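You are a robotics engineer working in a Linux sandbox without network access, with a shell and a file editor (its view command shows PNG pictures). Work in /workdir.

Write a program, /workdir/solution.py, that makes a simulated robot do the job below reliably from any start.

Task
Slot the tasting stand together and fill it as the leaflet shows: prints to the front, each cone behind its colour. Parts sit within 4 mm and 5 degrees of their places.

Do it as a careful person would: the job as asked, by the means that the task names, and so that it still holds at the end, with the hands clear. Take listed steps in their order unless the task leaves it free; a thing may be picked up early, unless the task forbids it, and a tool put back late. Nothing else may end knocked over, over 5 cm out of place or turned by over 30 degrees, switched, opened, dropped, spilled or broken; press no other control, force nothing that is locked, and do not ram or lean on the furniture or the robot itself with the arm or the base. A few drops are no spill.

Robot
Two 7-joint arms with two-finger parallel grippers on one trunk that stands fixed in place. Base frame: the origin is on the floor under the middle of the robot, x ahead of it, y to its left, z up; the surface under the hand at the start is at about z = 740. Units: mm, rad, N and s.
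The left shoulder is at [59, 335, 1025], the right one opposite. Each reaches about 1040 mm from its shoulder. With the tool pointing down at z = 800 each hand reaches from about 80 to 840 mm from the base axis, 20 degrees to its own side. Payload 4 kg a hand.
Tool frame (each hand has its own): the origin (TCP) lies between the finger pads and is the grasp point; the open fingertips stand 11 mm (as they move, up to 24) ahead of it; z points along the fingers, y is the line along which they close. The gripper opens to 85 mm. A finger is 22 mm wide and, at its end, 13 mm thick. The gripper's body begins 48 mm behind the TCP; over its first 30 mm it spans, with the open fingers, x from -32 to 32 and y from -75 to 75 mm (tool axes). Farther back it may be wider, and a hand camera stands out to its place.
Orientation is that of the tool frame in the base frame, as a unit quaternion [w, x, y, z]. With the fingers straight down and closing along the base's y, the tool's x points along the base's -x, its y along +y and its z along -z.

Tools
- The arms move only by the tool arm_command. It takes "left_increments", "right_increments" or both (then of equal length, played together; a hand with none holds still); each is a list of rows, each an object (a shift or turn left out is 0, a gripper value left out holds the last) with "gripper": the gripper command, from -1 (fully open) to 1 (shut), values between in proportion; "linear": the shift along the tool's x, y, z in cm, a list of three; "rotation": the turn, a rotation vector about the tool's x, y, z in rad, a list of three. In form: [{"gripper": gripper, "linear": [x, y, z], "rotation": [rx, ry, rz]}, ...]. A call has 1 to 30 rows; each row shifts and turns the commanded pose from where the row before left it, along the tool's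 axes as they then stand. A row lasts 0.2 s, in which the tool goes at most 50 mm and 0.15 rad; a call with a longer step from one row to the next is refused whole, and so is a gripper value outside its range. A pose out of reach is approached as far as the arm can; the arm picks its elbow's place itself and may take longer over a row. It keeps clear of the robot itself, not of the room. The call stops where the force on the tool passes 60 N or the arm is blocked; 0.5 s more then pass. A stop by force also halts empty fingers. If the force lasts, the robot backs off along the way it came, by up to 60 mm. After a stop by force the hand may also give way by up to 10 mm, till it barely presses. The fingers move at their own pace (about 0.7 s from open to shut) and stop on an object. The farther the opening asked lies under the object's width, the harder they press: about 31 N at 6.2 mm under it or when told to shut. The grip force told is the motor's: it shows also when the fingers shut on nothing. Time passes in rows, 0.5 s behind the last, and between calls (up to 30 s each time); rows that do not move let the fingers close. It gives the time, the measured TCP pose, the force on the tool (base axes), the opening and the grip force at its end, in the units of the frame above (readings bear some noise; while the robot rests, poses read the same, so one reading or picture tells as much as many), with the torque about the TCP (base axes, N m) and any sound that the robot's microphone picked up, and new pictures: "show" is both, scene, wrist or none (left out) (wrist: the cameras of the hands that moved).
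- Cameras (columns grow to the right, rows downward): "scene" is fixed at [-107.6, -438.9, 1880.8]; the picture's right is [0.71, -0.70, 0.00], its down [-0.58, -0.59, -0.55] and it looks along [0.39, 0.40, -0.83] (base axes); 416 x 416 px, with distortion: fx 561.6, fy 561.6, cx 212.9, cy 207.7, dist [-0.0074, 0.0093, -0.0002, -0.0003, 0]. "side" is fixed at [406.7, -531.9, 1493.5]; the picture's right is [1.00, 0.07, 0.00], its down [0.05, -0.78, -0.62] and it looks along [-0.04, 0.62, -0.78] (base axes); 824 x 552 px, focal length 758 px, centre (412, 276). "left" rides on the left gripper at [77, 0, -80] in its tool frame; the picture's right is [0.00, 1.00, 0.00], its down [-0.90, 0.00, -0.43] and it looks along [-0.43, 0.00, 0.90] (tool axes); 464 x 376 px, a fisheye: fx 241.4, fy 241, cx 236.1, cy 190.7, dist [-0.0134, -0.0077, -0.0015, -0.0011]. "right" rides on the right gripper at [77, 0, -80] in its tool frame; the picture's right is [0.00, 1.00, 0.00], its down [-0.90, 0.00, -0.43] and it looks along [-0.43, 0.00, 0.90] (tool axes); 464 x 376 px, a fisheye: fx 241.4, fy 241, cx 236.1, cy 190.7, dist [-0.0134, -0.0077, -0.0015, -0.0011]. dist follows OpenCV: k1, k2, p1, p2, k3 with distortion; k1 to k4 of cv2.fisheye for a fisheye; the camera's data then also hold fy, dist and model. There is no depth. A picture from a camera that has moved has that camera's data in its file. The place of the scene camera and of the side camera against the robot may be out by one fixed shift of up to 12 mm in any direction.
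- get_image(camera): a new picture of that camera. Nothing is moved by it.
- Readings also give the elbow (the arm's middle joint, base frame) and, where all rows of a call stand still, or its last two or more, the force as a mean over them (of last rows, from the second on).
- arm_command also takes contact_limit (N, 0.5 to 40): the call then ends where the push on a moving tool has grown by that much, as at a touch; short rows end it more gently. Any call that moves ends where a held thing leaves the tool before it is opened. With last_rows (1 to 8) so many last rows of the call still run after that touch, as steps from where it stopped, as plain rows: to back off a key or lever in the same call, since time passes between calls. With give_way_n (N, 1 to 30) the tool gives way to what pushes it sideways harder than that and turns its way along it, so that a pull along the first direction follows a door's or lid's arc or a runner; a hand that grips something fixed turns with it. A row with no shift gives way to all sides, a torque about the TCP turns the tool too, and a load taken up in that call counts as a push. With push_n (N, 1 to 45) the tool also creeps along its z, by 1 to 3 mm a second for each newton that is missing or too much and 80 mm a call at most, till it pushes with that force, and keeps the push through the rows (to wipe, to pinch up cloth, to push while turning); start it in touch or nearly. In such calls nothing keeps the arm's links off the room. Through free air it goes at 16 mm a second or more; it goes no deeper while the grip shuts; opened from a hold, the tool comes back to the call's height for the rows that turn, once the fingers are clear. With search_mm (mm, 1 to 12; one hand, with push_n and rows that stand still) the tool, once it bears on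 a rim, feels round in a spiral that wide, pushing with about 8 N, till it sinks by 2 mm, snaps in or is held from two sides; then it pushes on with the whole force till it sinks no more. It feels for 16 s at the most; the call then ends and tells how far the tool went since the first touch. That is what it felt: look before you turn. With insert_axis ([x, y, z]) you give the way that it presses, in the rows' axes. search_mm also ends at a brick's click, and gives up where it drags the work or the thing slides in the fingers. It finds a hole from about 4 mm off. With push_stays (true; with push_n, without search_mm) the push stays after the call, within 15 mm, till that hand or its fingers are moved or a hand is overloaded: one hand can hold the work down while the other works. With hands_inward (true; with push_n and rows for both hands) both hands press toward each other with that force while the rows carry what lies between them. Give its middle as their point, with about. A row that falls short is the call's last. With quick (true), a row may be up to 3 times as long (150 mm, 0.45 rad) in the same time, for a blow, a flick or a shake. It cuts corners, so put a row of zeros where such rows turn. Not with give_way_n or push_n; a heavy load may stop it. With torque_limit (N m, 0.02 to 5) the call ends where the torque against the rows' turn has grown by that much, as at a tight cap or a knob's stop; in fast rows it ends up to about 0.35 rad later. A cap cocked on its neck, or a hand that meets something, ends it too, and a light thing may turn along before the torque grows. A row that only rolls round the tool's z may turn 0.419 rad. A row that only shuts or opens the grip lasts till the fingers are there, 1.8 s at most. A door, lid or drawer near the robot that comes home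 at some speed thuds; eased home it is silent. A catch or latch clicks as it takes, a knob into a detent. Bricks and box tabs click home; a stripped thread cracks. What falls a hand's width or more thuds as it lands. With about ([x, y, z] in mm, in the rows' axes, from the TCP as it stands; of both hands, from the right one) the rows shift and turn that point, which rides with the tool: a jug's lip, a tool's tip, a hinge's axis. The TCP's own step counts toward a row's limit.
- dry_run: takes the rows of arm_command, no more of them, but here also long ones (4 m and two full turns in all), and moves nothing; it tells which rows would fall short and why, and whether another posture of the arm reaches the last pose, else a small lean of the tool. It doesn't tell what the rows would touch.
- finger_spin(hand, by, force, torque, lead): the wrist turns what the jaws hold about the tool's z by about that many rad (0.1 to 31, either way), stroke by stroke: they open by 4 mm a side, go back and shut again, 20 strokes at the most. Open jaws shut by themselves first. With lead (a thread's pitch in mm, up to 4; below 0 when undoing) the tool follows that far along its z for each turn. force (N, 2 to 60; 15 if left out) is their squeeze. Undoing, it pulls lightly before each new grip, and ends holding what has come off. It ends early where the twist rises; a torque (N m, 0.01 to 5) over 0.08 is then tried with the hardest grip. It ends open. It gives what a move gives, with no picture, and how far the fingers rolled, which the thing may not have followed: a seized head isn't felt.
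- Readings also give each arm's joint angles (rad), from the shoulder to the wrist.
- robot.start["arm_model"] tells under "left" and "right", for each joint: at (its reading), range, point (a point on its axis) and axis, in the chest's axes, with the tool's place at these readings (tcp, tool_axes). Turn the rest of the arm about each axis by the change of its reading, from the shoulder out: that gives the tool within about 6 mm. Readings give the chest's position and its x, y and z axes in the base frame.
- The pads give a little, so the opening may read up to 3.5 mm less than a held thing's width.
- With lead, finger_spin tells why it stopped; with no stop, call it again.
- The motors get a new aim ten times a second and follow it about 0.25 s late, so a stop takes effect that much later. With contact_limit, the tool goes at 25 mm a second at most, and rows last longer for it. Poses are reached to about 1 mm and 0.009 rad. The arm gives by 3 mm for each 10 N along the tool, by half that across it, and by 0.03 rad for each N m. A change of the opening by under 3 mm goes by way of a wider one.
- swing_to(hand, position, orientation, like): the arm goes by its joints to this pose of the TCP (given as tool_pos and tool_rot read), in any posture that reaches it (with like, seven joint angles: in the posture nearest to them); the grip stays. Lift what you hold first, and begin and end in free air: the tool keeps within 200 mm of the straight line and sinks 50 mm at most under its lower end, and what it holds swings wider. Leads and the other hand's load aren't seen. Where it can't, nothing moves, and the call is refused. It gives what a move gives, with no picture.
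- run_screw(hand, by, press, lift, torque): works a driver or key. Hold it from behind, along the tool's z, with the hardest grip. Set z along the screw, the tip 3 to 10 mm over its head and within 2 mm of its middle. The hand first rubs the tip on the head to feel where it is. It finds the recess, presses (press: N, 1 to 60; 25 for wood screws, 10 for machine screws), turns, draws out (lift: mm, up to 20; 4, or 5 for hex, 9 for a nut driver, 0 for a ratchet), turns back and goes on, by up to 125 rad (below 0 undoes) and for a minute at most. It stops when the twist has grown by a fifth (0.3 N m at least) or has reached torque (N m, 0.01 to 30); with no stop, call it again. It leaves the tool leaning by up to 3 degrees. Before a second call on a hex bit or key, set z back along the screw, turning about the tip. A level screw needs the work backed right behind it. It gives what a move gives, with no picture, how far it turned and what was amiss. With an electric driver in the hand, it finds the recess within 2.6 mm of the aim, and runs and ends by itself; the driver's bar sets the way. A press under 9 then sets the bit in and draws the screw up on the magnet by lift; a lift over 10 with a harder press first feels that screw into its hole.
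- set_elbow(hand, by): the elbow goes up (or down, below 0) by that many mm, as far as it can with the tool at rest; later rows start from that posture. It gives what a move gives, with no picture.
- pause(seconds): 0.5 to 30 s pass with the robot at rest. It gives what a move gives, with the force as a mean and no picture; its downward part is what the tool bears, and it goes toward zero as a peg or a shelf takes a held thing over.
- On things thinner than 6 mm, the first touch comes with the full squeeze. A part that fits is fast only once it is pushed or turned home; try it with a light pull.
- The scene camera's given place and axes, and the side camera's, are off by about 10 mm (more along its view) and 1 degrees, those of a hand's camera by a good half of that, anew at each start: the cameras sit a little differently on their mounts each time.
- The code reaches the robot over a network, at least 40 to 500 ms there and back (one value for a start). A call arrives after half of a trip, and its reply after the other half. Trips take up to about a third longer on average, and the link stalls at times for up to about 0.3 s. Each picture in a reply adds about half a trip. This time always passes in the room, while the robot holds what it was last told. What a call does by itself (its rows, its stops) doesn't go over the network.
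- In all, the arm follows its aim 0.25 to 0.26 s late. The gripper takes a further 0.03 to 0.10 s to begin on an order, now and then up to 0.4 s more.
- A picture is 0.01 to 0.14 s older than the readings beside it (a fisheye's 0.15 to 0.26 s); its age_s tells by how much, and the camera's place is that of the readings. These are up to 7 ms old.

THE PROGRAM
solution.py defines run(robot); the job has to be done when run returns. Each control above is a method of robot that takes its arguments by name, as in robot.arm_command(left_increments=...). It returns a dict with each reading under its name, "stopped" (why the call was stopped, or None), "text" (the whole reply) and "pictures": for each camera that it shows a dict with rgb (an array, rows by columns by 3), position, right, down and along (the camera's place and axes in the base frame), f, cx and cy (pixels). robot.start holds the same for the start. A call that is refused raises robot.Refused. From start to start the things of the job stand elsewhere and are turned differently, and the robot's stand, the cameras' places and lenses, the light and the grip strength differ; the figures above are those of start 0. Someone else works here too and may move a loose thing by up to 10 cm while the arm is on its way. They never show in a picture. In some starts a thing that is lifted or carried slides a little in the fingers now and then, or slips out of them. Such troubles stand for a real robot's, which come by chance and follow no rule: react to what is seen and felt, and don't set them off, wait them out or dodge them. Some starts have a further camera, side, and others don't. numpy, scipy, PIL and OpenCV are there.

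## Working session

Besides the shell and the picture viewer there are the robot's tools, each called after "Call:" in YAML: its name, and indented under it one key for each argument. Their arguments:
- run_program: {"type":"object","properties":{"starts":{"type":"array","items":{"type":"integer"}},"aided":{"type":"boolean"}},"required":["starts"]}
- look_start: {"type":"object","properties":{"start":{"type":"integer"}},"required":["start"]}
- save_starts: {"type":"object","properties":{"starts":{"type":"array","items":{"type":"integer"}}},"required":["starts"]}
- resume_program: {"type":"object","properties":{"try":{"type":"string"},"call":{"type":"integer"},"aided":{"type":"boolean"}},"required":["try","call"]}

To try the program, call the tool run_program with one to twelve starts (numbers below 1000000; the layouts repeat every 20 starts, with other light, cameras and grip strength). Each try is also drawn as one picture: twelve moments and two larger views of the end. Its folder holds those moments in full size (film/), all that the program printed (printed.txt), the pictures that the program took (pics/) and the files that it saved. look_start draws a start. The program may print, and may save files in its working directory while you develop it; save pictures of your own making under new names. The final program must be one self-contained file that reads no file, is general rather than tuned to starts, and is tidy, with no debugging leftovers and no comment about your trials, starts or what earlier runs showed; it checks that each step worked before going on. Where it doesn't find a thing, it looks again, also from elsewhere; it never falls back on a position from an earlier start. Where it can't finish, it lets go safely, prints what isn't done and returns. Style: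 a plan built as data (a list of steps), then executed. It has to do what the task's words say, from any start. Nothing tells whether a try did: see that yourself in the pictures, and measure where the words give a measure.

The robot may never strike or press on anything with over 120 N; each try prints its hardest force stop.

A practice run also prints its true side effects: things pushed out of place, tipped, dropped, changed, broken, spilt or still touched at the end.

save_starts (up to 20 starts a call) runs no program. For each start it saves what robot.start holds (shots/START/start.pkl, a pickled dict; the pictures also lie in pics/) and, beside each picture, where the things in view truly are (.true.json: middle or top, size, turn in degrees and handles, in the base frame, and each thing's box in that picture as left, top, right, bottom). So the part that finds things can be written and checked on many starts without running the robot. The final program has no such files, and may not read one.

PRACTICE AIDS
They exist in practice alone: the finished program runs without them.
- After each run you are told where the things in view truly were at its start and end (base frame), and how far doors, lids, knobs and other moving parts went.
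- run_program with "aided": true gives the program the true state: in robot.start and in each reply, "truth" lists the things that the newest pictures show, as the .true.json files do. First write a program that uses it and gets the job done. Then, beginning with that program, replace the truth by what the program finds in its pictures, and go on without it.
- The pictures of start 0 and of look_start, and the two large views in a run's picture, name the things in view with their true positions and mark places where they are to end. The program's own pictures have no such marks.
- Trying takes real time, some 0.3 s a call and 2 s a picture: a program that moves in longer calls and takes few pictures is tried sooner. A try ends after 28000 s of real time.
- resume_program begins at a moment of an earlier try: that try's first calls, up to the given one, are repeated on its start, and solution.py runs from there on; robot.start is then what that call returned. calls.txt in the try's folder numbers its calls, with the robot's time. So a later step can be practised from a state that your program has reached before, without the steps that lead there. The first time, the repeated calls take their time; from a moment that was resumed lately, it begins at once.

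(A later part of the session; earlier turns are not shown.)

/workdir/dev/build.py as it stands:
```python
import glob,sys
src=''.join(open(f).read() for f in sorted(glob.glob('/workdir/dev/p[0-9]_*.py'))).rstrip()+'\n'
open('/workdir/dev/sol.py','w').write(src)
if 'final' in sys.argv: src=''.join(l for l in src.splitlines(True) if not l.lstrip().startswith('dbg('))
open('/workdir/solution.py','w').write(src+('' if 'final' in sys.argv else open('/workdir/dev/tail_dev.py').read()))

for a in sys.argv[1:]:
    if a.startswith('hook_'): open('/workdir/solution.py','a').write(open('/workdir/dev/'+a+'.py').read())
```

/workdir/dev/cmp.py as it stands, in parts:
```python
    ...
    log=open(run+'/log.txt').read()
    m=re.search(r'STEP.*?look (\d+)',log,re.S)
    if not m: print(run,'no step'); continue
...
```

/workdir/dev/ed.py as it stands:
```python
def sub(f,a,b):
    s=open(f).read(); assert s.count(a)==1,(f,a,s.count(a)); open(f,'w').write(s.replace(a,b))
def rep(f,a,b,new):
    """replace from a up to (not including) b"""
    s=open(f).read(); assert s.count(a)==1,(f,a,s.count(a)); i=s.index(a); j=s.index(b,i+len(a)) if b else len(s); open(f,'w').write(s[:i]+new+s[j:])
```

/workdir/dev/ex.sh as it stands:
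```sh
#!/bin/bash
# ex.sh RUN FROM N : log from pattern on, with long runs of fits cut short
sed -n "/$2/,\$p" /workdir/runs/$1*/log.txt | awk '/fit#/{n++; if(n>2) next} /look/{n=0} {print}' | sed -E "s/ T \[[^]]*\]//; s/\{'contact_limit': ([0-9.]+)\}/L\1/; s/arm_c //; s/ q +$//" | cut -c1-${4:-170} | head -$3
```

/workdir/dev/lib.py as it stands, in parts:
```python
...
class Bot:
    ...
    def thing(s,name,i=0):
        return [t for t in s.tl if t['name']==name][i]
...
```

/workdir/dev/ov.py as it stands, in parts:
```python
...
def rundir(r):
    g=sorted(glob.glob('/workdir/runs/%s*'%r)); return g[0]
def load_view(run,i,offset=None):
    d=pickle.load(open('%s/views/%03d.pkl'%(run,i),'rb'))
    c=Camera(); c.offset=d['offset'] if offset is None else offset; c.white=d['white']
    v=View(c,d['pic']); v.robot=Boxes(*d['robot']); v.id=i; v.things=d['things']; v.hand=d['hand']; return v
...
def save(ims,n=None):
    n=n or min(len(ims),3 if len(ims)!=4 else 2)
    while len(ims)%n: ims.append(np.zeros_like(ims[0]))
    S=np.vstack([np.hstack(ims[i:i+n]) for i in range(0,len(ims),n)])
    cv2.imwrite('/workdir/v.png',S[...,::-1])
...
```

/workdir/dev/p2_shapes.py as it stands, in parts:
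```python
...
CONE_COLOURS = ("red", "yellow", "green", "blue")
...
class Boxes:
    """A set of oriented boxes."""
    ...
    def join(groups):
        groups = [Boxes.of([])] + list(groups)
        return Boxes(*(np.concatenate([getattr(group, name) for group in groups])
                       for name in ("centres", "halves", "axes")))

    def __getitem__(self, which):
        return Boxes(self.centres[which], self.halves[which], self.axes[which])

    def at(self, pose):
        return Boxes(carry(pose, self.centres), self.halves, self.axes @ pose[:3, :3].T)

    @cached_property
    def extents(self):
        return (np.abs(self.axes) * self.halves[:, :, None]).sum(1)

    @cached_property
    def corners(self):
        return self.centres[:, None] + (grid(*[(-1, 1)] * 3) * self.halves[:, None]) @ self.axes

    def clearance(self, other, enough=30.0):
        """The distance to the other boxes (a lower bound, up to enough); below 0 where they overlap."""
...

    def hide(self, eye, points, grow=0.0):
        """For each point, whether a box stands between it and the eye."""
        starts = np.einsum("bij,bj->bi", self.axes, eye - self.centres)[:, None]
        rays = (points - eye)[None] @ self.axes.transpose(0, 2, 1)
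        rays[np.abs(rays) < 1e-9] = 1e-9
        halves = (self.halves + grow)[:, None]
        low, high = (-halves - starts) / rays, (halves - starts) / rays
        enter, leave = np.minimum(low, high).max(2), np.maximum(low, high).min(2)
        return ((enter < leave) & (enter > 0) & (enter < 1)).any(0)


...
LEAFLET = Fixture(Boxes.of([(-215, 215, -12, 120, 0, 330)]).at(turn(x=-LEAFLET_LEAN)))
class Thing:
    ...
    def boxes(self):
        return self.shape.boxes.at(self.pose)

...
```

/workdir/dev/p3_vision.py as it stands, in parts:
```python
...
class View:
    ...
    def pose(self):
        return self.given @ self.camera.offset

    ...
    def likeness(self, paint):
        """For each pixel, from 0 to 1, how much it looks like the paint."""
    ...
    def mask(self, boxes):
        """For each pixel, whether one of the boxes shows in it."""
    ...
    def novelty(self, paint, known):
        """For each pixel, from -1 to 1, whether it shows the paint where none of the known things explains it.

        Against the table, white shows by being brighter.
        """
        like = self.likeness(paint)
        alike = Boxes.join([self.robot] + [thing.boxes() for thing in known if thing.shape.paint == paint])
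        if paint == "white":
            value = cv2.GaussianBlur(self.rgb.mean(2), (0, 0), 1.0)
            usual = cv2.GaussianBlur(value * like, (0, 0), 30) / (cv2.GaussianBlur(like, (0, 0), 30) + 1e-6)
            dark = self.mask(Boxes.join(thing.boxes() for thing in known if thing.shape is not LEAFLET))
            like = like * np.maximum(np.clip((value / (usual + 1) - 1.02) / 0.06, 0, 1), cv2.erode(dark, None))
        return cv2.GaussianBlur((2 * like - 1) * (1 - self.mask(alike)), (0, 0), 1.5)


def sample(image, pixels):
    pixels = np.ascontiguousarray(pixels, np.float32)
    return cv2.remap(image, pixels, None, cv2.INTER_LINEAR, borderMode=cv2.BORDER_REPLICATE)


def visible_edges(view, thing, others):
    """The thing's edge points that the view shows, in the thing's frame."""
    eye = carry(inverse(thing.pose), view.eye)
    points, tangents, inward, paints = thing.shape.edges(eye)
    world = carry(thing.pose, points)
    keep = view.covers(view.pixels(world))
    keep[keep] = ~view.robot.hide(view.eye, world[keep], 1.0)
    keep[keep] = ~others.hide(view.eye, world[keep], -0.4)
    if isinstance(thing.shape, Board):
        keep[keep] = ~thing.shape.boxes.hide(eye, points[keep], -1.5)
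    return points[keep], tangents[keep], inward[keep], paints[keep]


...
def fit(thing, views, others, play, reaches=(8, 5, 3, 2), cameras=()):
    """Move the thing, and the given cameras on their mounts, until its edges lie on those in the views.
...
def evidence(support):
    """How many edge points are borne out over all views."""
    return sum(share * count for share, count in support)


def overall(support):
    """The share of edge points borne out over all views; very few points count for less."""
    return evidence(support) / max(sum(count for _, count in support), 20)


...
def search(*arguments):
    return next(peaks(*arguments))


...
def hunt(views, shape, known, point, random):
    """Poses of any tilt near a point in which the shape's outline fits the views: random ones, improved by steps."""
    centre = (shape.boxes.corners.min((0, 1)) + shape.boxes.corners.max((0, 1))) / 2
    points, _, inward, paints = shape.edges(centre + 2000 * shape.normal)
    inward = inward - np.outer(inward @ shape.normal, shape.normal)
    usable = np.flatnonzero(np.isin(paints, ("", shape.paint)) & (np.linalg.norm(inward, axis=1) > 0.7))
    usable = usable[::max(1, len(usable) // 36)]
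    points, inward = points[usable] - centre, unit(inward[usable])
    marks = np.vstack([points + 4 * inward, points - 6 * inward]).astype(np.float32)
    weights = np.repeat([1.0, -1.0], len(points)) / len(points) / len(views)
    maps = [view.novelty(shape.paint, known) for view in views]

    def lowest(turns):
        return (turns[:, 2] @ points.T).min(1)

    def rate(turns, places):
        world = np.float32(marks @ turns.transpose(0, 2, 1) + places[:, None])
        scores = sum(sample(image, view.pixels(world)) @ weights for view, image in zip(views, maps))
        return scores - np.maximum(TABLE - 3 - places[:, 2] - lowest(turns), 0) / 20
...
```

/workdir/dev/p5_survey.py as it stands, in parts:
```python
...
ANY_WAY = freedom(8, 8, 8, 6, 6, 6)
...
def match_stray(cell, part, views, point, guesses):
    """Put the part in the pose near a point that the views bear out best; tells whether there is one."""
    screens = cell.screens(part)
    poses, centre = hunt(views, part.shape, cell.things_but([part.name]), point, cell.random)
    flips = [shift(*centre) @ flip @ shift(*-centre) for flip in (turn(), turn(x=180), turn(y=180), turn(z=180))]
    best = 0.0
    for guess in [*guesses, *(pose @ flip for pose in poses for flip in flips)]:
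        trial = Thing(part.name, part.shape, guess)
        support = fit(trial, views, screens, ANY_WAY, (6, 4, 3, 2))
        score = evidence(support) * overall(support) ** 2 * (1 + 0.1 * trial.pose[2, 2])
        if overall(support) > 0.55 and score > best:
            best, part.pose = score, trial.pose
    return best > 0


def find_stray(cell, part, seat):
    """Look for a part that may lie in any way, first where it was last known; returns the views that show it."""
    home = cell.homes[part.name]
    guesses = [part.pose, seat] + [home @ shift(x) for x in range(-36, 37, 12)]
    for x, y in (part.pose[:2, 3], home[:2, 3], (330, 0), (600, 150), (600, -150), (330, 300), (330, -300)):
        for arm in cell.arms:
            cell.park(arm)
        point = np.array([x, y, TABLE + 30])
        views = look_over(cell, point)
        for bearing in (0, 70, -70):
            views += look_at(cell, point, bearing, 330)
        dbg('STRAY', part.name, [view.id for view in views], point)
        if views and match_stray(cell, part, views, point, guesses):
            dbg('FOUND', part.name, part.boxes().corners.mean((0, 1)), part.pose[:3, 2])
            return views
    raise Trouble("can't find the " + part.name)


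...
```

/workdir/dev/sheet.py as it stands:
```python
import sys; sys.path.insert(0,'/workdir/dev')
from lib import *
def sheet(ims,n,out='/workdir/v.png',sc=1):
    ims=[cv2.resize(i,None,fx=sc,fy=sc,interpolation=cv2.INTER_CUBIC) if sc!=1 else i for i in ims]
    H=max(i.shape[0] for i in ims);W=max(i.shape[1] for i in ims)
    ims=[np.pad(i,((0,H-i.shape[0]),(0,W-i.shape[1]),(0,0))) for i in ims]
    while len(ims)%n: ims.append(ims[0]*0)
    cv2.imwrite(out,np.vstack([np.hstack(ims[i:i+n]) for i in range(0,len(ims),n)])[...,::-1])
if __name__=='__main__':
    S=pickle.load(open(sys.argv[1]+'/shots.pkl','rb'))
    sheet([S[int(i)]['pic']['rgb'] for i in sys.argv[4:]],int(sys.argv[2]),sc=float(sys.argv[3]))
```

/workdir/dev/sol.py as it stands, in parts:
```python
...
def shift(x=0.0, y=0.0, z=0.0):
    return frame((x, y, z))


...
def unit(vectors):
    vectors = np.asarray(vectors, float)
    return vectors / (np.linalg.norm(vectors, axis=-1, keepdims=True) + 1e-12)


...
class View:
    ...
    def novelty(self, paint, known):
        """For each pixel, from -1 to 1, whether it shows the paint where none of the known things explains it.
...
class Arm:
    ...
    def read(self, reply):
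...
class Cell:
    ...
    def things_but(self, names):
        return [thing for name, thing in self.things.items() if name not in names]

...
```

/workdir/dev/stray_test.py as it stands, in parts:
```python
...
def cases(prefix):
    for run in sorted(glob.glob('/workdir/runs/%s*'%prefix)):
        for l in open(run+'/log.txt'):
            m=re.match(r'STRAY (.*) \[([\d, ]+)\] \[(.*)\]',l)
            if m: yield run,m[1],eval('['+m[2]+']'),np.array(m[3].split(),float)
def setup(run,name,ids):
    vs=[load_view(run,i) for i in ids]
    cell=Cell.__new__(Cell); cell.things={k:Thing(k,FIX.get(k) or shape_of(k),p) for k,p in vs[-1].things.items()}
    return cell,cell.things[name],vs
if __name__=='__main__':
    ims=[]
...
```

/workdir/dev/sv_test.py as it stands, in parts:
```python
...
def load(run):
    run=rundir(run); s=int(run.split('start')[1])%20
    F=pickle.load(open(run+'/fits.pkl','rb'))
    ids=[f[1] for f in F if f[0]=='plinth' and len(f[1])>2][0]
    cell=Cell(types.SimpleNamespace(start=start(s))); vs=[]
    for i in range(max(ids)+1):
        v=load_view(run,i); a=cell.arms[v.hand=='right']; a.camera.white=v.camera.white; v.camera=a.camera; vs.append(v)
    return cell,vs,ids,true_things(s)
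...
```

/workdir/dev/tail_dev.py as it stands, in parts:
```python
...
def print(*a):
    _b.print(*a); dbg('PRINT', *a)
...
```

```bash
cd /workdir; dev/ex.sh 019_start2 "STEP rear side" 50 200; echo; ls runs/019_start2; grep -n "shelf" runs/019_start2/printed.txt | head; ls runs/019_start2/film
```

```text
STEP rear side board
   choice left 1.4 [ 0.  0. -1.] 56.0
#97 364s l 2  [426.8, -20.7, 921.3] F [-0.3, -0.3, -0.1] w 14.4 0.1
#98 368s l 13  [459.0, 305.3, 919.9] F [-0.6, 0.3, -0.5] w 14.4 0.0 q [0.2, 0.4, 0.1, 1.8, -0.1, 1.0, -1.4] 
#99 369s l 2  [459.1, 305.2, 919.8] F [-1.0, 0.3, -0.3] w 14.4 0.1
look 28 left [459.0 305.2 919.6|79.1 t1.0]
  fit#98 rear side board [28] [458.6 304.8 745.7|-100.6 t0.8] d [-0.1  2.   0.1  0.3  0.   0.2] 0.62/138
  fit#99 rear side board [28] [458.0 304.8 745.9|-100.7 t3.8] d [ 1.8 -7.4  0.1 -2.7  0.   0. ] 0.90/134
#100 372s l 6 L6 [463.6, 302.7, 891.1] F [0.0, -0.5, -0.2] w 14.4 0.1
#101 373s l 2  [463.6, 302.8, 891.3] F [0.0, -0.5, -0.1] w 14.4 0.0
look 29 left [463.6 303.0 891.1|79.5 t3.9]
  fit#105 rear side board [29] [457.3 305.2 745.8|-100.7 t4.3] d [-0.3 -0.8 -0.1 -0.5 -0.   0.1] 0.81/136
  fit#106 label rail [29] [374.7 321.1 745.4|-100.7 t0.2] d [-3.7 -0.2  0.   0.1 -0.  -0. ] 0.92/65
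#102 374s l 3 L6 [455.9, 304.6, 891.5] F [0.7, -0.2, -0.1] w 14.4 0.0
#103 376s l 5 L6 [456.9, 305.8, 877.4] F [0.6, 0.8, 1.3] w 14.4 0.8 q  stopped in row 4 (left hand): touch
TROUBLE Blocked('the left hand met something')
#104 379s l 11 L15 [456.5, 305.1, 922.4] F [0.0, 0.2, -0.2] w 14.4 0.0 q [0.2, 0.4, 0.1, 1.8, -0.1, 1.0, -1.4] 
#105 382s r 11 L15 [427.1, -151.8, 929.4] F [-1.2, 0.7, -1.2] w 13.8 0.2 q [0.1, 0.4, -0.5, 1.8, 0.2, 1.0, -0.6] 
TROUBLE Trouble('no hand can take the rear side board to its place')
TROUBLE Trouble('no hand can take the rear side board to its place')
TROUBLE Trouble('no hand can take the rear side board to its place')
TROUBLE Trouble('no hand can take the rear side board to its place')
TROUBLE Trouble('no hand can take the rear side board to its place')
TROUBLE Trouble('no hand can take the rear side board to its place')
TROUBLE Trouble('no hand can take the rear side board to its place')
TROUBLE Trouble('no hand can take the rear side board to its place')
PRINT Stopped: no hand can take the rear side board to its place.
#106 396s l 16  [290.0, 639.5, 1089.2] F [-0.3, 1.1, 0.5] w 14.4 0.0 q [-0.6, 0.2, 0.4, 1.5, -0.1, 1.4, 0.1] 
#107 398s swing l 0  [289.9, 639.7, 1088.7] F [-0.4, -0.1, -0.4] w 14.4 0.1 q [-0.9, 0.2, 0.1, 1.5, -0.0, 1.4, 0.1] 
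#108 403s r 20  [289.5, -639.5, 1087.4] F [0.4, -0.3, 0.2] w 13.8 0.2 q [-0.8, 0.2, 0.2, 1.5, -0.0, 1.4, 0.1] 
PRINT Not in place: rear side board, label rail, cone shelf, sign board, red cone, green cone, yellow cone, blue cone, toothpick pot.
END plinth [402.8 -39.1 740.0|-87.9 t0.0]
END leaflet [584.6 -131.3 740.0|-86.0 t0.0]
END rack [436.7 307.5 739.4|-100.1 t0.1]
END sign board [500.0 297.2 745.6|-100.5 t0.2]
END rear side board [457.3 305.2 745.8|-100.7 t4.3]
END front side board [425.3 -153.5 747.9|2.5 t0.3]
END label rail [374.7 321.1 745.4|-100.7 t0.2]
END cone shelf [254.5 295.8 754.0|90.8 t0.0]
END shelf rest [254.5 295.8 740.0|90.8 t0.0]
END red cone [439.6 -256.7 755.5|175.7 t0.0]
END yellow cone [288.7 -245.4 755.5|175.7 t0.0]
END green cone [515.1 -262.4 755.5|175.7 t0.0]
END blue cone [364.2 -251.0 755.5|175.7 t0.0]
END carrier [401.9 -253.9 740.0|175.7 t0.0]
END toothpick pot [273.8 -113.5 741.5|-0.0 t0.1]
END mount left [ -1.26  -8.28 -24.35   4.7    6.86  -6.96] [197.24 207.08 200.9 ]
END mount right [ -1.9    0.46   1.33  -9.05 -10.08   3.24] [193.85 198.51 189.38]
END real 707s cpu 194s

calls.txt
film
film.png
fits.pkl
log.txt
pics
printed.txt
solution.py
views
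2:Not in place: rear side board, label rail, cone shelf, sign board, red cone, green cone, yellow cone, blue cone, toothpick pot.
00_0s.png
01_21s.png
02_35s.png
03_54s.png
04_70s.png
05_123s.png
06_138s.png
07_177s.png
08_232s.png
09_315s.png
10_357s.png
11_403s.png
```

```bash
cd /workdir; grep -l -E "slipped|Lost" runs/01[0-6]*/log.txt; for r in $(grep -l -E "slipped|Lost" runs/01[4-6]*/log.txt); do echo $r; grep -B7 -m1 -E "slipped|Lost" $r | cut -c1-330; done
```

```text
runs/016_start140/log.txt
runs/016_start20/log.txt
runs/016_start140/log.txt
#44 157s arm_c l 3 {'contact_limit': 6} [444.8, 303.7, 872.1] F [-0.2, 0.5, 0.1] T [0.0, 0.01, 0.02] w 13.6 0.0 q  
#45 158s arm_c l 3 {'contact_limit': 6} [443.7, 304.8, 871.8] F [-0.5, 0.5, 0.3] T [-0.04, 0.03, 0.01] w 13.6 0.1 q  
#46 162s arm_c l 15 {'contact_limit': 5} [442.7, 304.8, 834.9] F [1.0, -0.2, 0.3] T [-0.01, 0.01, 0.01] w 13.6 0.1 q [-0.2, 0.5, -0.3, 2.0, 0.3, 0.7, 1.0] 
#47 165s arm_c l 8  [447.2, 302.5, 835.7] F [0.3, 0.1, -0.7] T [0.01, 0.02, 0.0] w 5.9 22.1 q  
#48 168s arm_c l 10 {'contact_limit': 12} [446.9, 303.1, 867.4] F [0.1, 0.7, -0.4] T [0.02, 0.0, 0.01] w 5.9 22.3 q [-0.2, 0.5, -0.4, 2.0, 0.2, 0.8, 1.0] 
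#49 181s arm_c r 23  [289.1, -639.8, 1090.9] F [0.0, -0.5, -0.2] T [0.01, 0.0, -0.01] w 85.0 0.2 q [-1.1, 0.2, -0.2, 1.5, 0.0, 1.4, 0.0] 
#50 184s arm_c l 26  [446.3, 264.7, 1015.7] F [-0.3, -1.7, 0.6] T [0.15, -0.01, 0.02] w 0.1 18.5 q [-0.2, 0.3, -0.4, 1.7, 0.1, 1.2, 0.9] stopped in row 8 (left hand): the held thing left the tool; the commanded pose is now the measured one
TROUBLE Lost('the front side board slipped out of the hand')
runs/016_start20/log.txt
#98 282s arm_c l 3 {'contact_limit': 6} [406.6, 293.4, 823.5] F [0.4, 0.2, 0.3] T [0.01, 0.0, 0.05] w 23.6 0.0 q  
#99 283s arm_c l 3 {'contact_limit': 6} [405.7, 293.7, 823.5] F [0.0, -0.1, 0.0] T [-0.03, 0.0, 0.0] w 23.6 0.0 q  
#100 286s arm_c l 12 {'contact_limit': 5} [405.9, 294.0, 794.8] F [-0.7, 0.5, 0.3] T [0.01, -0.01, -0.01] w 23.6 0.0 q [-0.3, 0.6, -0.5, 2.2, 0.6, 0.5, 0.6] 
#101 288s arm_c l 5  [405.7, 292.9, 795.0] F [-0.1, 0.3, 0.9] T [0.04, -0.01, -0.03] w 6.0 30.9 q  
#102 291s arm_c l 14 {'contact_limit': 12} [406.1, 292.9, 840.0] F [-1.3, 1.0, 0.0] T [0.01, 0.02, 0.02] w 6.0 30.9 q [-0.4, 0.5, -0.6, 2.1, 0.5, 0.7, 0.7] 
#103 305s arm_c r 24  [290.0, -639.4, 1089.9] F [0.0, -0.1, 0.5] T [-0.01, 0.0, 0.0] w 85.1 0.0 q [-1.0, 0.2, -0.1, 1.5, 0.0, 1.4, 0.0] 
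#104 307s arm_c l 19  [401.8, 256.0, 961.8] F [0.3, -1.1, -0.8] T [0.01, -0.05, -0.02] w 0.0 26.4 q [-0.4, 0.3, -0.8, 1.9, 0.2, 1.0, 0.9] stopped in row 7 (left hand): the held thing left the tool; the commanded pose is now the measured one
TROUBLE Lost('the label rail slipped out of the hand')
```

```bash
cd /workdir; export OMP_NUM_THREADS=1; grep -h STRAY runs/019_start3/log.txt runs/019_start4/log.txt runs/019_start1/log.txt runs/019_start7/log.txt| cut -c1-90 | awk 'NR<3 || /rail/' | head -20; cat > dev/show.py <<'EOF'
"""show.py RUN:view,view ...: crops of views round the middle"""
from ov import *
ims=[]
for spec in sys.argv[1:]:
    r,ids=spec.split(':'); run=rundir(r)
    for i in ids.split(','):
        v=load_view(run,int(i)); im=np.clip(v.rgb,0,255).astype(np.uint8)[20:300,90:370]
        im=cv2.resize(im,(420,420),interpolation=cv2.INTER_CUBIC); cv2.putText(im,r[-6:]+' '+i,(5,20),0,0.6,(255,0,255),2); ims.append(im)
save(ims,3)
EOF
```

```text
STRAY front side board [15, 16, 17, 18] [572.03 259.05 770.  ]
STRAY front side board [19, 20, 21, 22] [602.19 262.4  770.  ]
STRAY label rail [39, 40, 41, 42] [447.33 179.98 770.  ]
STRAY label rail [43, 44, 45, 46] [408.45 226.38 770.  ]
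STRAY label rail [47, 48, 49, 50] [408.   226.31 770.  ]
STRAY label rail [51, 52, 53, 54] [407.92 226.5  770.  ]
STRAY label rail [55, 56, 57, 58] [407.76 226.5  770.  ]
STRAY label rail [59, 60, 61, 62] [407.87 226.22 770.  ]
STRAY label rail [63, 64, 65, 66] [407.77 226.4  770.  ]
STRAY label rail [67, 68, 69, 70] [408.57 226.18 770.  ]
STRAY label rail [37, 38, 39, 40] [510.47 113.1  770.  ]
STRAY label rail [41, 42, 43, 44] [498.95 320.39 770.  ]
STRAY label rail [45, 46, 47, 48] [350.81 298.77 770.  ]
STRAY label rail [49, 50, 51, 52] [350.84 298.65 770.  ]
STRAY label rail [53, 54, 55, 56] [498.95 320.39 770.  ]
STRAY label rail [57, 58, 59, 60] [350.98 298.69 770.  ]
STRAY label rail [61, 62, 63, 64] [498.95 320.39 770.  ]
STRAY label rail [65, 66, 67, 68] [350.36 298.6  770.  ]
STRAY label rail [69, 70, 71, 72] [350.93 298.64 770.  ]
STRAY label rail [80, 81, 82, 83] [519.13 -32.8  770.  ]
```

```bash
cd /workdir/dev; export OMP_NUM_THREADS=1; python3 show.py 019_start3:19,20,21 019_start4:43,44,45 019_start1:45,46,47
```

```text
(no output)
```

View /workdir/v.png

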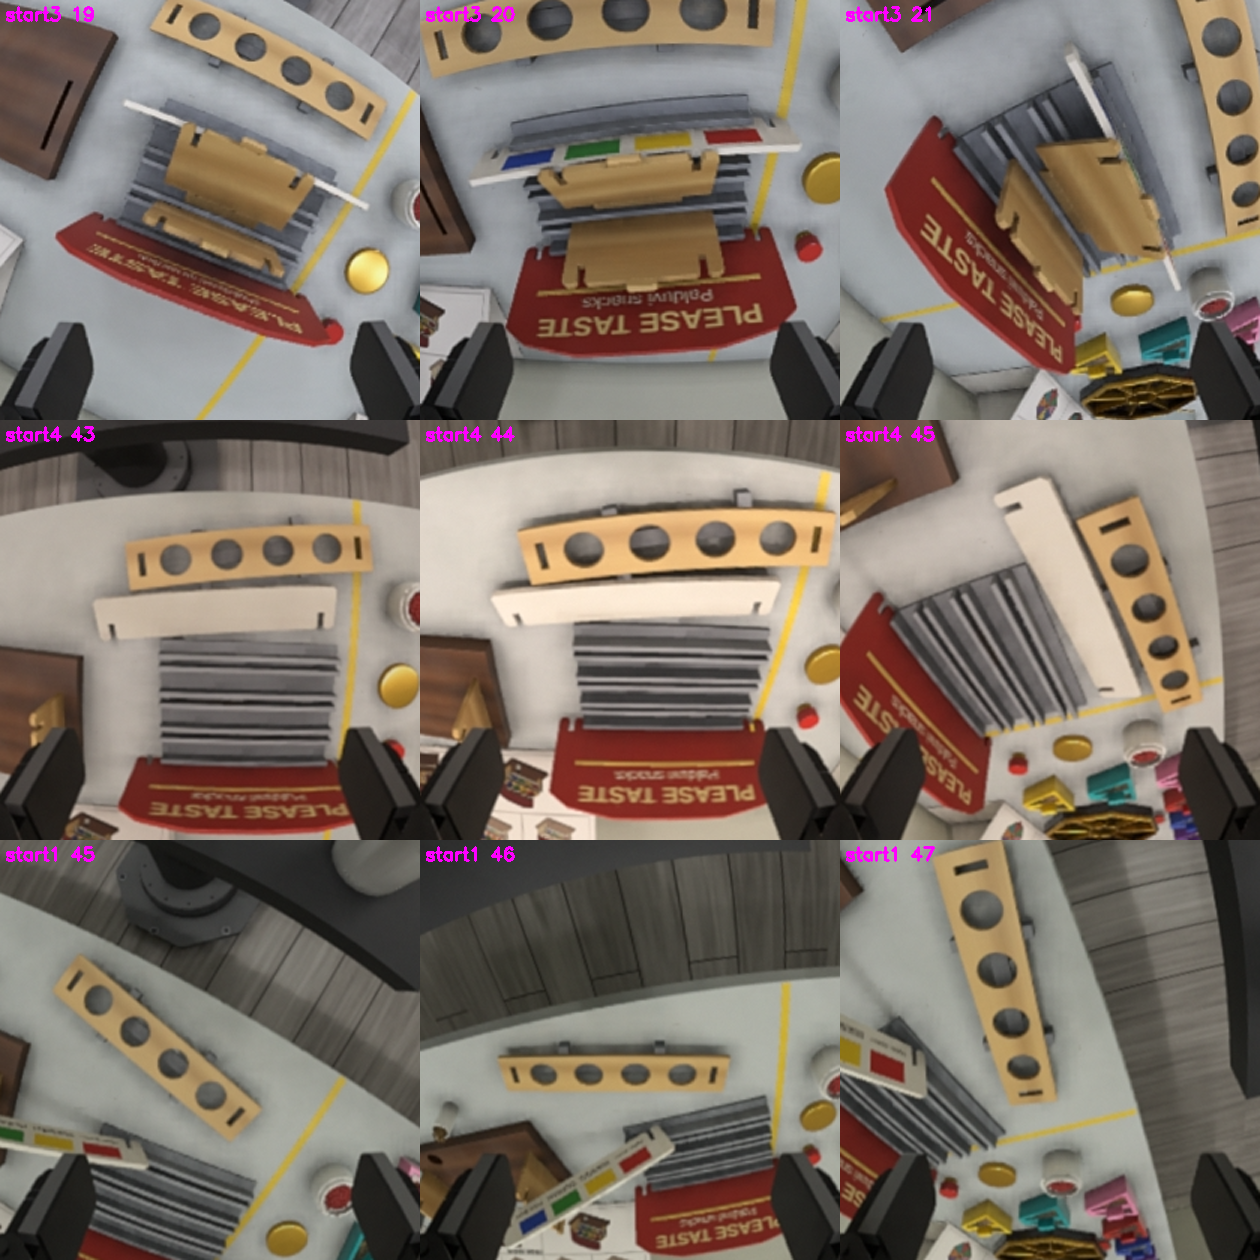

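```bash
cd /workdir; grep -h -E "STRAY|hunt|FOUND" runs/019_start1/log.txt | sed -n 4,32p | cut -c1-120; grep -h -E "hunt|FOUND" runs/019_start4/log.txt runs/018*/log.txt | grep -B1 rail | cut -c1-120 | head -16; mkdir -p dev/bak/019; cp dev/p[0-9]_*.py dev/bak/019/
```

```text
STRAY label rail [37, 38, 39, 40] [510.47 113.1  770.  ]
   hunt [0.64 0.53 0.53 0.52 0.52 0.51 0.5  0.49 0.48 0.46]
STRAY label rail [41, 42, 43, 44] [498.95 320.39 770.  ]
   hunt [0.66 0.66 0.66 0.65 0.64 0.64 0.62 0.61 0.6  0.6 ]
FOUND label rail [321.83 298.83 737.06] [-1.    0.   -0.04]
STRAY label rail [45, 46, 47, 48] [350.81 298.77 770.  ]
   hunt [0.45 0.45 0.44 0.44 0.44 0.44 0.44 0.43 0.43 0.43]
FOUND label rail [321.86 298.66 740.96] [-1.    0.    0.04]
STRAY label rail [49, 50, 51, 52] [350.84 298.65 770.  ]
   hunt [0.45 0.43 0.43 0.43 0.43 0.42 0.42 0.41 0.41 0.41]
STRAY label rail [53, 54, 55, 56] [498.95 320.39 770.  ]
   hunt [0.55 0.54 0.54 0.54 0.54 0.53 0.53 0.53 0.52 0.51]
FOUND label rail [322.   298.78 736.81] [-1.    0.   -0.04]
STRAY label rail [57, 58, 59, 60] [350.98 298.69 770.  ]
   hunt [0.43 0.43 0.42 0.42 0.42 0.42 0.41 0.41 0.41 0.41]
STRAY label rail [61, 62, 63, 64] [498.95 320.39 770.  ]
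   hunt [0.56 0.56 0.56 0.55 0.55 0.55 0.55 0.55 0.55 0.54]
FOUND label rail [321.4  298.81 735.8 ] [-1.    0.01 -0.05]
STRAY label rail [65, 66, 67, 68] [350.36 298.6  770.  ]
   hunt [0.46 0.46 0.45 0.44 0.43 0.43 0.43 0.43 0.42 0.42]
FOUND label rail [321.98 298.63 740.7 ] [-1.   -0.    0.06]
STRAY label rail [69, 70, 71, 72] [350.93 298.64 770.  ]
   hunt [0.51 0.44 0.41 0.41 0.41 0.41 0.4  0.4  0.4  0.4 ]
FOUND label rail [507.92 146.54 838.09] [-0.04  0.44  0.89]
STRAY label rail [80, 81, 82, 83] [519.13 -32.8  770.  ]
   hunt [0.81 0.76 0.75 0.74 0.73 0.73 0.72 0.71 0.71 0.7 ]
FOUND label rail [518.36 -16.86 824.24] [ 0.03 -0.25  0.97]
STRAY cone shelf [93, 94, 95, 96] [377.76 232.96 770.  ]
   hunt [1.6  1.6  1.58 1.57 1.52 1.52 1.47 1.38 1.37 1.17]
   hunt [1.5  1.45 1.34 1.32 1.19 1.16 1.16 1.15 1.15 1.13]
FOUND label rail [380.98 225.1  750.35] [-0.95 -0.04  0.32]
   hunt [1.41 1.36 1.27 1.24 1.11 1.1  1.09 1.08 1.05 1.03]
FOUND label rail [381.45 225.01 753.81] [-0.92 -0.04  0.4 ]
   hunt [1.45 1.38 1.29 1.27 1.14 1.13 1.12 1.1  1.07 1.06]
FOUND label rail [381.41 225.19 754.18] [-0.91 -0.05  0.4 ]
   hunt [1.48 1.42 1.34 1.31 1.16 1.16 1.15 1.14 1.11 1.1 ]
FOUND label rail [381.28 225.28 754.29] [-0.91 -0.04  0.41]
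   hunt [1.46 1.4  1.31 1.29 1.28 1.15 1.14 1.14 1.12 1.1 ]
FOUND label rail [381.36 224.96 754.21] [-0.91 -0.04  0.4 ]
   hunt [1.48 1.42 1.33 1.31 1.17 1.16 1.15 1.14 1.11 1.08]
FOUND label rail [381.32 225.14 754.34] [-0.91 -0.04  0.41]
   hunt [1.43 1.38 1.29 1.26 1.13 1.12 1.11 1.11 1.08 1.05]
FOUND label rail [381.61 224.85 751.91] [-0.93 -0.05  0.37]
   hunt [1.38 1.33 1.24 1.21 1.07 1.06 1.06 1.04 1.03 1.01]
FOUND label rail [381.52 224.97 753.15] [-0.92 -0.04  0.39]
```

```bash
cd /workdir/dev; export OMP_NUM_THREADS=1; cat > nov_test.py <<'EOF'
from stray_test import *
ims=[]
for r,ids in (('019_start1',(37,38,39,40)),('019_start1',(41,42,43,44)),('019_start4',(43,44,45,46))):
    cell,part,vs=setup(rundir(r),'label rail',ids)
    for v in vs:
        m=v.novelty('white',cell.things_but([part.name]))
        im=np.clip(v.rgb,0,255).astype(np.uint8).copy(); im[...,0]=np.clip(im[...,0]*0.6+ (m+1)*60,0,255); im[...,1:]=im[...,1:]*0.6
        im=cv2.resize(im,(348,282)); cv2.putText(im,str(v.id),(5,20),0,0.6,(255,0,255),2); ims.append(im)
save(ims,4)
EOF
python3 build.py >/dev/null; python3 nov_test.py
```

```text
(no output)
```

View /workdir/v.png

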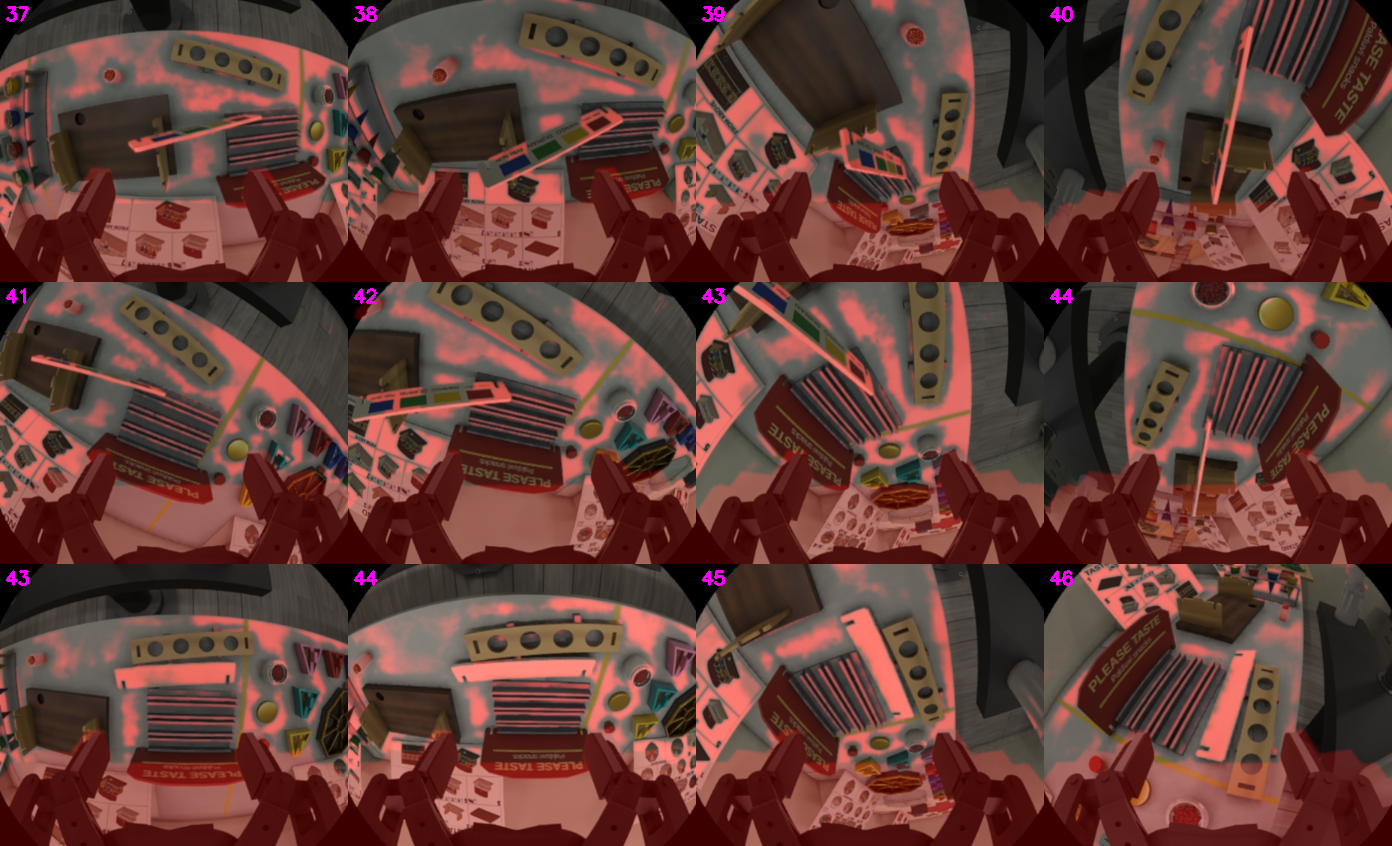

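```bash
cd /workdir/dev; export OMP_NUM_THREADS=1; cat > /tmp/e1.py <<'EOF'
import sys; sys.path.insert(0,'/workdir/dev')
from ed import *
f='/workdir/dev/p3_vision.py'
rep(f,'''        """For each pixel, from -1 to 1, whether it shows the paint where''','def sample(image','''        """For each pixel, from -1 to 1, whether it shows the paint where none of the known things explains it.

        Against the table, a white part shows by being brighter, or by its labels.
        """
        like, paints = self.likeness(paint), (paint,)
        if paint == "white":
            value = cv2.GaussianBlur(self.rgb.mean(2), (0, 0), 1.0)
            usual = cv2.GaussianBlur(value * like, (0, 0), 30) / (cv2.GaussianBlur(like, (0, 0), 30) + 1e-6)
            dark = self.mask(Boxes.join(thing.boxes() for thing in known if thing.shape is not LEAFLET))
            like = like * np.maximum(np.clip((value / (usual + 1) - 1.02) / 0.06, 0, 1), cv2.erode(dark, None))
            like, paints = np.maximum(like, self.likeness("cone")), paints + CONE_COLOURS
        alike = Boxes.join([self.robot] + [thing.boxes() for thing in known if thing.shape.paint in paints])
        return cv2.GaussianBlur((2 * like - 1) * (1 - self.mask(alike)), (0, 0), 1.5)


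''')
rep(f,'''    usable = np.flatnonzero(np.isin(paints''','''    maps = [view.novelty''','''    usable = np.flatnonzero(np.linalg.norm(inward, axis=1) > 0.7)
    usable = usable[::max(1, len(usable) // 40)]
    points, inward, outline = points[usable] - centre, unit(inward[usable]), np.isin(paints[usable], ("", shape.paint))
    marks = np.vstack([points + 4 * inward, (points - 6 * inward)[outline]]).astype(np.float32)
    weights = np.repeat([1 / len(points), -1 / outline.sum()], [len(points), outline.sum()]) / len(views)
''')
sub('/workdir/dev/p2_shapes.py','''    @cached_property
    def extents''','''    def grown(self, margin):
        return Boxes(self.centres, self.halves + margin, self.axes)

    @cached_property
    def extents''')
sub('/workdir/dev/p2_shapes.py','def hide(self, eye, points, grow=0.0):','def hide(self, eye, points):')
sub('/workdir/dev/p2_shapes.py','halves = (self.halves + grow)[:, None]','halves = self.halves[:, None]')
sub(f,'view.robot.hide(view.eye, world[keep], 1.0)','view.robot.grown(1.0).hide(view.eye, world[keep])')
sub(f,'others.hide(view.eye, world[keep], -0.4)','others.grown(-0.4).hide(view.eye, world[keep])')
sub(f,'thing.shape.boxes.hide(eye, points[keep], -1.5)','thing.shape.boxes.grown(-1.5).hide(eye, points[keep])')
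f='/workdir/dev/p5_survey.py'
sub(f,'''    """Put the part in the pose near a point that the views bear out best; tells whether there is one."""
    screens = cell.screens(part)
''','''    """Put the part in the pose near a point that the views bear out best; tells whether there is one.

    Edges next to the outlines of other things don't count.
    """
    screens = cell.screens(part).grown(3.0)
''')
sub(f,'range(-36, 37, 12)]\n','range(-36, 37, 12)]\n')
EOF
python3 /tmp/e1.py; python3 build.py; cat > stray2.py <<'EOF'
"""stray2.py PREFIX:key[:max] : finder with home guesses, caches into strays.pkl"""
from stray_test import *
import os
cache='/workdir/dev/strays2.pkl'; C=pickle.load(open(cache,'rb')) if os.path.exists(cache) else {}
def home_of(run,name):
    L=open(run+'/log.txt').read(); i=L.index('STEP '+name); v=int(re.search(r'look (\d+)',L[i:])[1]); return load_view(run,v).things[name]
if __name__=='__main__':
  for spec in sys.argv[1:]:
    prefix,key,mx=(spec+'::').split(':')[:3]; seen={}
    for run,name,ids,pt in cases(prefix):
        if key not in name or not (run.endswith(prefix) or 'start' not in prefix): continue
        seen[run,name]=seen.get((run,name),0)+1
        if seen[run,name]>int(mx or 1): continue
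        cell,part,vs=setup(run,name,ids); cell.random=np.random.default_rng(0); t=time.time(); home=home_of(run,name)
        best=[]
        ok=match_stray(cell,part,vs,pt,[home@shift(x) for x in range(-36,37,12)])
        s=fit(Thing(name,part.shape,part.pose),vs,cell.screens(part).grown(3),ANY_WAY,(2,))
        C[run,name,tuple(ids)]=part.pose if ok else None; pickle.dump(C,open(cache,'wb'))
        print(run[-11:],name,ok,*((part.boxes().corners.mean((0,1)).round(),part.pose[:3,2],'%.2f/%d'%(overall(s),evidence(s))) if ok else ()),'%.0fs'%(time.time()-t),flush=True)
EOF
python3 stray2.py 019_start1:rail:10 019_start4:rail:2 018:rail 017:rail
```

```text
/019_start1 label rail True [506. 164. 829.] [-0.04  0.45  0.89] 0.93/629 28s
/019_start1 label rail True [322. 299. 738.] [-1.   -0.   -0.09] 0.58/203 23s
/019_start1 label rail True [502. 186. 818.] [-0.03  0.45  0.89] 0.62/426 27s
/019_start1 label rail True [503. 181. 821.] [-0.04  0.45  0.89] 0.65/434 31s
/019_start1 label rail False 31s
/019_start1 label rail True [506. 164. 829.] [-0.04  0.45  0.89] 0.92/614 30s
/019_start1 label rail False 31s
/019_start1 label rail True [506. 164. 829.] [-0.04  0.45  0.89] 0.93/614 31s
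/019_start1 label rail False 30s
/019_start1 label rail True [518. -17. 824.] [ 0.03 -0.25  0.97] 0.91/598 27s
/019_start4 label rail True [381. 225. 751.] [-0.95 -0.04  0.32] 0.89/405 24s
/019_start4 label rail True [382. 225. 752.] [-0.93 -0.04  0.38] 0.84/392 21s
/018_start0 label rail True [404. 296. 775.] [-0. -0.  1.] 0.89/415 21s
/018_start2 label rail True [374. 320. 775.] [-0.    0.01  1.  ] 0.86/433 22s
/018_start3 label rail True [566. 137. 766.] [ 0.97  0.22 -0.03] 0.97/657 31s
```

```bash
cd /workdir/dev; export OMP_NUM_THREADS=1; cat > /tmp/e2.py <<'EOF'
import sys; sys.path.insert(0,'/workdir/dev')
from ed import *
f='/workdir/dev/p5_survey.py'
rep(f,'''    best = 0.0
    for guess in [*guesses, *(pose @ flip''','def find_stray','''
    def match(guess):
        trial = Thing(part.name, part.shape, guess)
        support = fit(trial, views, screens, ANY_WAY, (6, 4, 3, 2))
        return evidence(support) * overall(support) ** 2 * (1 + 0.1 * trial.pose[2, 2]), overall(support), trial.pose

    best = max(map(match, [*guesses, *(pose @ flip for pose in poses for flip in flips)]), key=lambda row: row[0])
    _, share, pose = max([best, *(match(best[2] @ shift(x)) for x in range(-36, 37, 9))], key=lambda row: row[0])
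    if share > 0.64:
        part.pose = pose
    return share > 0.64


''')
EOF
python3 /tmp/e2.py; python3 build.py; sed -i 's/ if ok else ()),/ if ok else ()),/' stray2.py; (python3 stray2.py 019_start1:rail:4 019_start3 019_start4 019_start5 019_start7 019_start2 > /tmp/a.txt; python3 stray2.py 019_start1:side 019_start1:cone 019_start1:pot 018 017 >> /tmp/a.txt) 2>&1 | tail; cat /tmp/a.txt
```

```text
Still running in the background as job /tmp/bash_jobs.1000/f2a41eec297f (pid 6336).
```

```bash
cat /tmp/a.txt; cd /workdir; dev/ex.sh 019_start1 "STEP yellow" 32 190
```

```text
/019_start1 label rail True [506. 164. 829.] [-0.04  0.45  0.89] 0.93/625 34s
/019_start1 label rail False 34s
/019_start1 label rail True [506. 164. 829.] [-0.04  0.45  0.89] 0.92/597 35s
/019_start1 label rail True [506. 164. 829.] [-0.04  0.45  0.89] 0.92/592 33s
/019_start3 front side board True [550. 256. 788.] [-0.82 -0.11  0.56] 0.90/371 30s
/019_start4 rear side board True [525. 267. 809.] [-0.  0.  1.] 0.84/317 28s
/019_start4 label rail True [381. 225. 751.] [-0.95 -0.04  0.32] 0.89/405 20s
/019_start5 front side board True [495. 283. 788.] [-0.82 -0.11  0.56] 0.86/376 29s
/019_start7 rear side board True [549. 354. 810.] [ 0.05 -0.    1.  ] 0.85/317 27s
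/019_start2 front side board True [257. 142. 759.] [0.37 0.9  0.22] 0.88/472 20s
/019_start1 front side board True [539. 329. 810.] [-0.  0.  1.] 0.80/293 21s
/019_start1 cone shelf True [379. 229. 757.] [ 0.02 -0.01  1.  ] 0.80/641 23s
/019_start1 yellow cone True [ 392. -262.  833.] [ 0.   -0.04  1.  ] 0.77/154 33s
/019_start1 blue cone True [ 470. -270.  834.] [0.11 0.08 0.99] 0.84/168 29s
/019_start1 toothpick pot True [ 494. -106.  777.] [-0.04  0.01  1.  ] 0.90/179 28s
/018_start0 label rail True [404. 296. 775.] [-0. -0.  1.] 0.89/415 22s
/018_start0 green cone True [453.   6. 783.] [0.22 0.96 0.19] 0.92/227 29s
/018_start0 toothpick pot True [530.  -7. 769.] [-0.06 -0.03  1.  ] 0.74/201 25s
/018_start1 front side board True [571. 131. 761.] [ 0.39 -0.89  0.24] 0.87/451 24s
/018_start1 cone shelf True [384. 237. 757.] [ 0.01 -0.    1.  ] 0.82/655 24s
/018_start1 blue cone True [ 468. -272.  834.] [ 0.01 -0.01  1.  ] 0.85/171 26s
018_start16 front side board True [535. 368. 789.] [-0.16  0.99 -0.03] 0.90/465 33s
018_start18 front side board True [470. 205. 797.] [ 0.28 -0.7   0.66] 0.91/435 29s
018_start18 cone shelf True [298. 328. 757.] [ 0.02 -0.01  1.  ] 0.79/643 26s
018_start18 blue cone True [403.  32. 783.] [0.1  0.98 0.2 ] 0.97/240 34s
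018_start18 toothpick pot True [250.  85. 754.] [-0.19 -0.98  0.01] 0.93/253 30s
/018_start2 label rail True [374. 320. 775.] [-0.    0.01  1.  ] 0.86/433 22s
/018_start2 cone shelf True [319. 162. 758.] [-0.07  0.11  0.99] 0.84/664 29s
/018_start2 yellow cone True [334. -95. 783.] [0.12 0.98 0.18] 0.98/241 37s
/018_start3 label rail True [566. 137. 766.] [ 0.97  0.22 -0.03] 0.97/657 29s
/018_start3 cone shelf True [486. 136. 760.] [-0.    0.09  1.  ] 0.82/653 33s
/018_start3 green cone True [ 692. -237.  758.] [ 0.84 -0.51  0.2 ] 0.96/192 32s
STEP yellow cone
   choice right 8.6 [ 0.  0. -1.] 38.0
#435 1646s r 19  [391.5, -263.4, 921.2] F [0.2, 0.2, -0.5] w 55.5 0.0 q [0.3, 0.2, 0.1, 2.0, -0.0, 0.9, -2.1] 
#436 1647s r 2  [391.5, -263.4, 921.1] F [-0.6, -0.7, -0.6] w 55.5 0.0
look 128 right [391.8 -262.8 921.2|-110.7 t0.2]
  fit#807 yellow cone [128] [393.1 -263.6 755.8|69.2 t0.2] d [ 1.   0.3  0.3 -0.  -0.2  0. ] 0.80/54
  fit#808 yellow cone [128] [402.2 -265.4 755.5|69.2 t0.0] d [-0.6 -0.5 -0.  -0.  -0.   0. ] 0.33/54
#437 1649s r 5 L6 [393.8, -264.8, 899.4] F [-0.2, -0.4, -0.3] w 55.5 0.1
#438 1651s r 2  [393.9, -264.8, 899.4] F [-0.9, 0.8, -0.1] w 55.5 0.1
look 129 right [393.7 -264.5 899.5|-111.2 t0.4]
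  fit#814 yellow cone [129] [392.6 -263.7 755.9|69.2 t0.2] d [-0.2  0.4  0.   0.2 -0.  -0. ] 0.87/54
#439 1652s r 3 L6 [392.7, -265.0, 899.4] F [-0.5, -0.1, 0.8] w 55.5 0.1
#440 1654s r 5 L6 [393.1, -263.5, 880.2] F [-0.3, 0.3, -0.5] w 55.5 0.1
#441 1655s r 3 L6 [393.1, -264.4, 880.2] F [0.9, 0.4, 0.0] w 55.5 0.0
#442 1658s r 9 L5 [392.9, -264.3, 860.8] F [0.8, 0.6, 0.0] w 55.5 0.1 q [0.2, 0.4, 0.1, 2.1, -0.0, 0.7, -2.1] 
#443 1660s r 5  [393.0, -264.4, 861.1] F [-0.8, 0.1, -0.4] w 45.4 35.0
#444 1666s r 24 L12 [392.2, -265.3, 946.1] F [0.5, -0.1, 0.1] w 45.4 34.7 q [0.3, 0.2, 0.1, 2.0, -0.0, 1.0, -2.1] 
#445 1676s l 24  [290.3, 637.5, 1091.5] F [0.1, 0.1, 0.1] w 85.7 0.0 q [-1.1, 0.2, -0.2, 1.5, 0.0, 1.5, 0.0] 
#446 1682s r 25  [565.9, -1.3, 976.1] F [-0.3, 0.4, -0.9] w 44.9 33.6 q [0.4, 0.8, -0.4, 0.9, 0.3, 1.5, -0.4] 
#447 1687s l 22  [533.0, 127.0, 1001.0] F [-0.7, 0.4, 0.7] w 85.7 0.1 q [-0.3, 0.4, -0.5, 1.8, -0.6, 0.8, -1.5] 
#448 1688s r 2  [565.9, -1.2, 976.2] F [-0.1, 0.0, -0.2] w 44.9 33.3
look 130 right [566.4 -1.2 976.1|20.9 t0.2]
#449 1690s l 2  [533.0, 127.1, 1001.1] F [-0.4, 0.2, 0.1] w 85.7 0.1
look 131 left [532.8 127.2 1000.6|104.5 t39.8]
  fit#815 plinth [130, 131] [550.6 -30.6 740.0|-84.0 t0.0] d [ 0.9 -0.   0.   0.   0.   0. ] 0.86/63 0.84/102
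  fit#816 yellow cone [130, 131] [567.6 -5.5 872.1|-159.3 t2.3] d [0.2 4.3 1.3 2.2 0.4 0. ] 0.45/67 0.93/57
   off [-0.14  3.51 23.58  2.29  0.33 -0.3 ]
#450 1694s r 5 L6 [567.4, -2.9, 953.9] F [0.2, 0.5, 0.0] w 44.9 33.5
#451 1695s r 3 L6 [566.1, -1.7, 953.1] F [0.6, 0.1, 0.2] w 44.9 33.8
#452 1696s r 2  [566.1, -1.7, 952.9] F [0.1, -0.9, -0.5] w 44.9 33.7
look 132 right [566.5 -1.3 952.8|21.1 t2.2]
#453 1698s l 2  [533.0, 127.1, 1001.1] F [0.4, -0.1, -0.1] w 85.7 0.0
```

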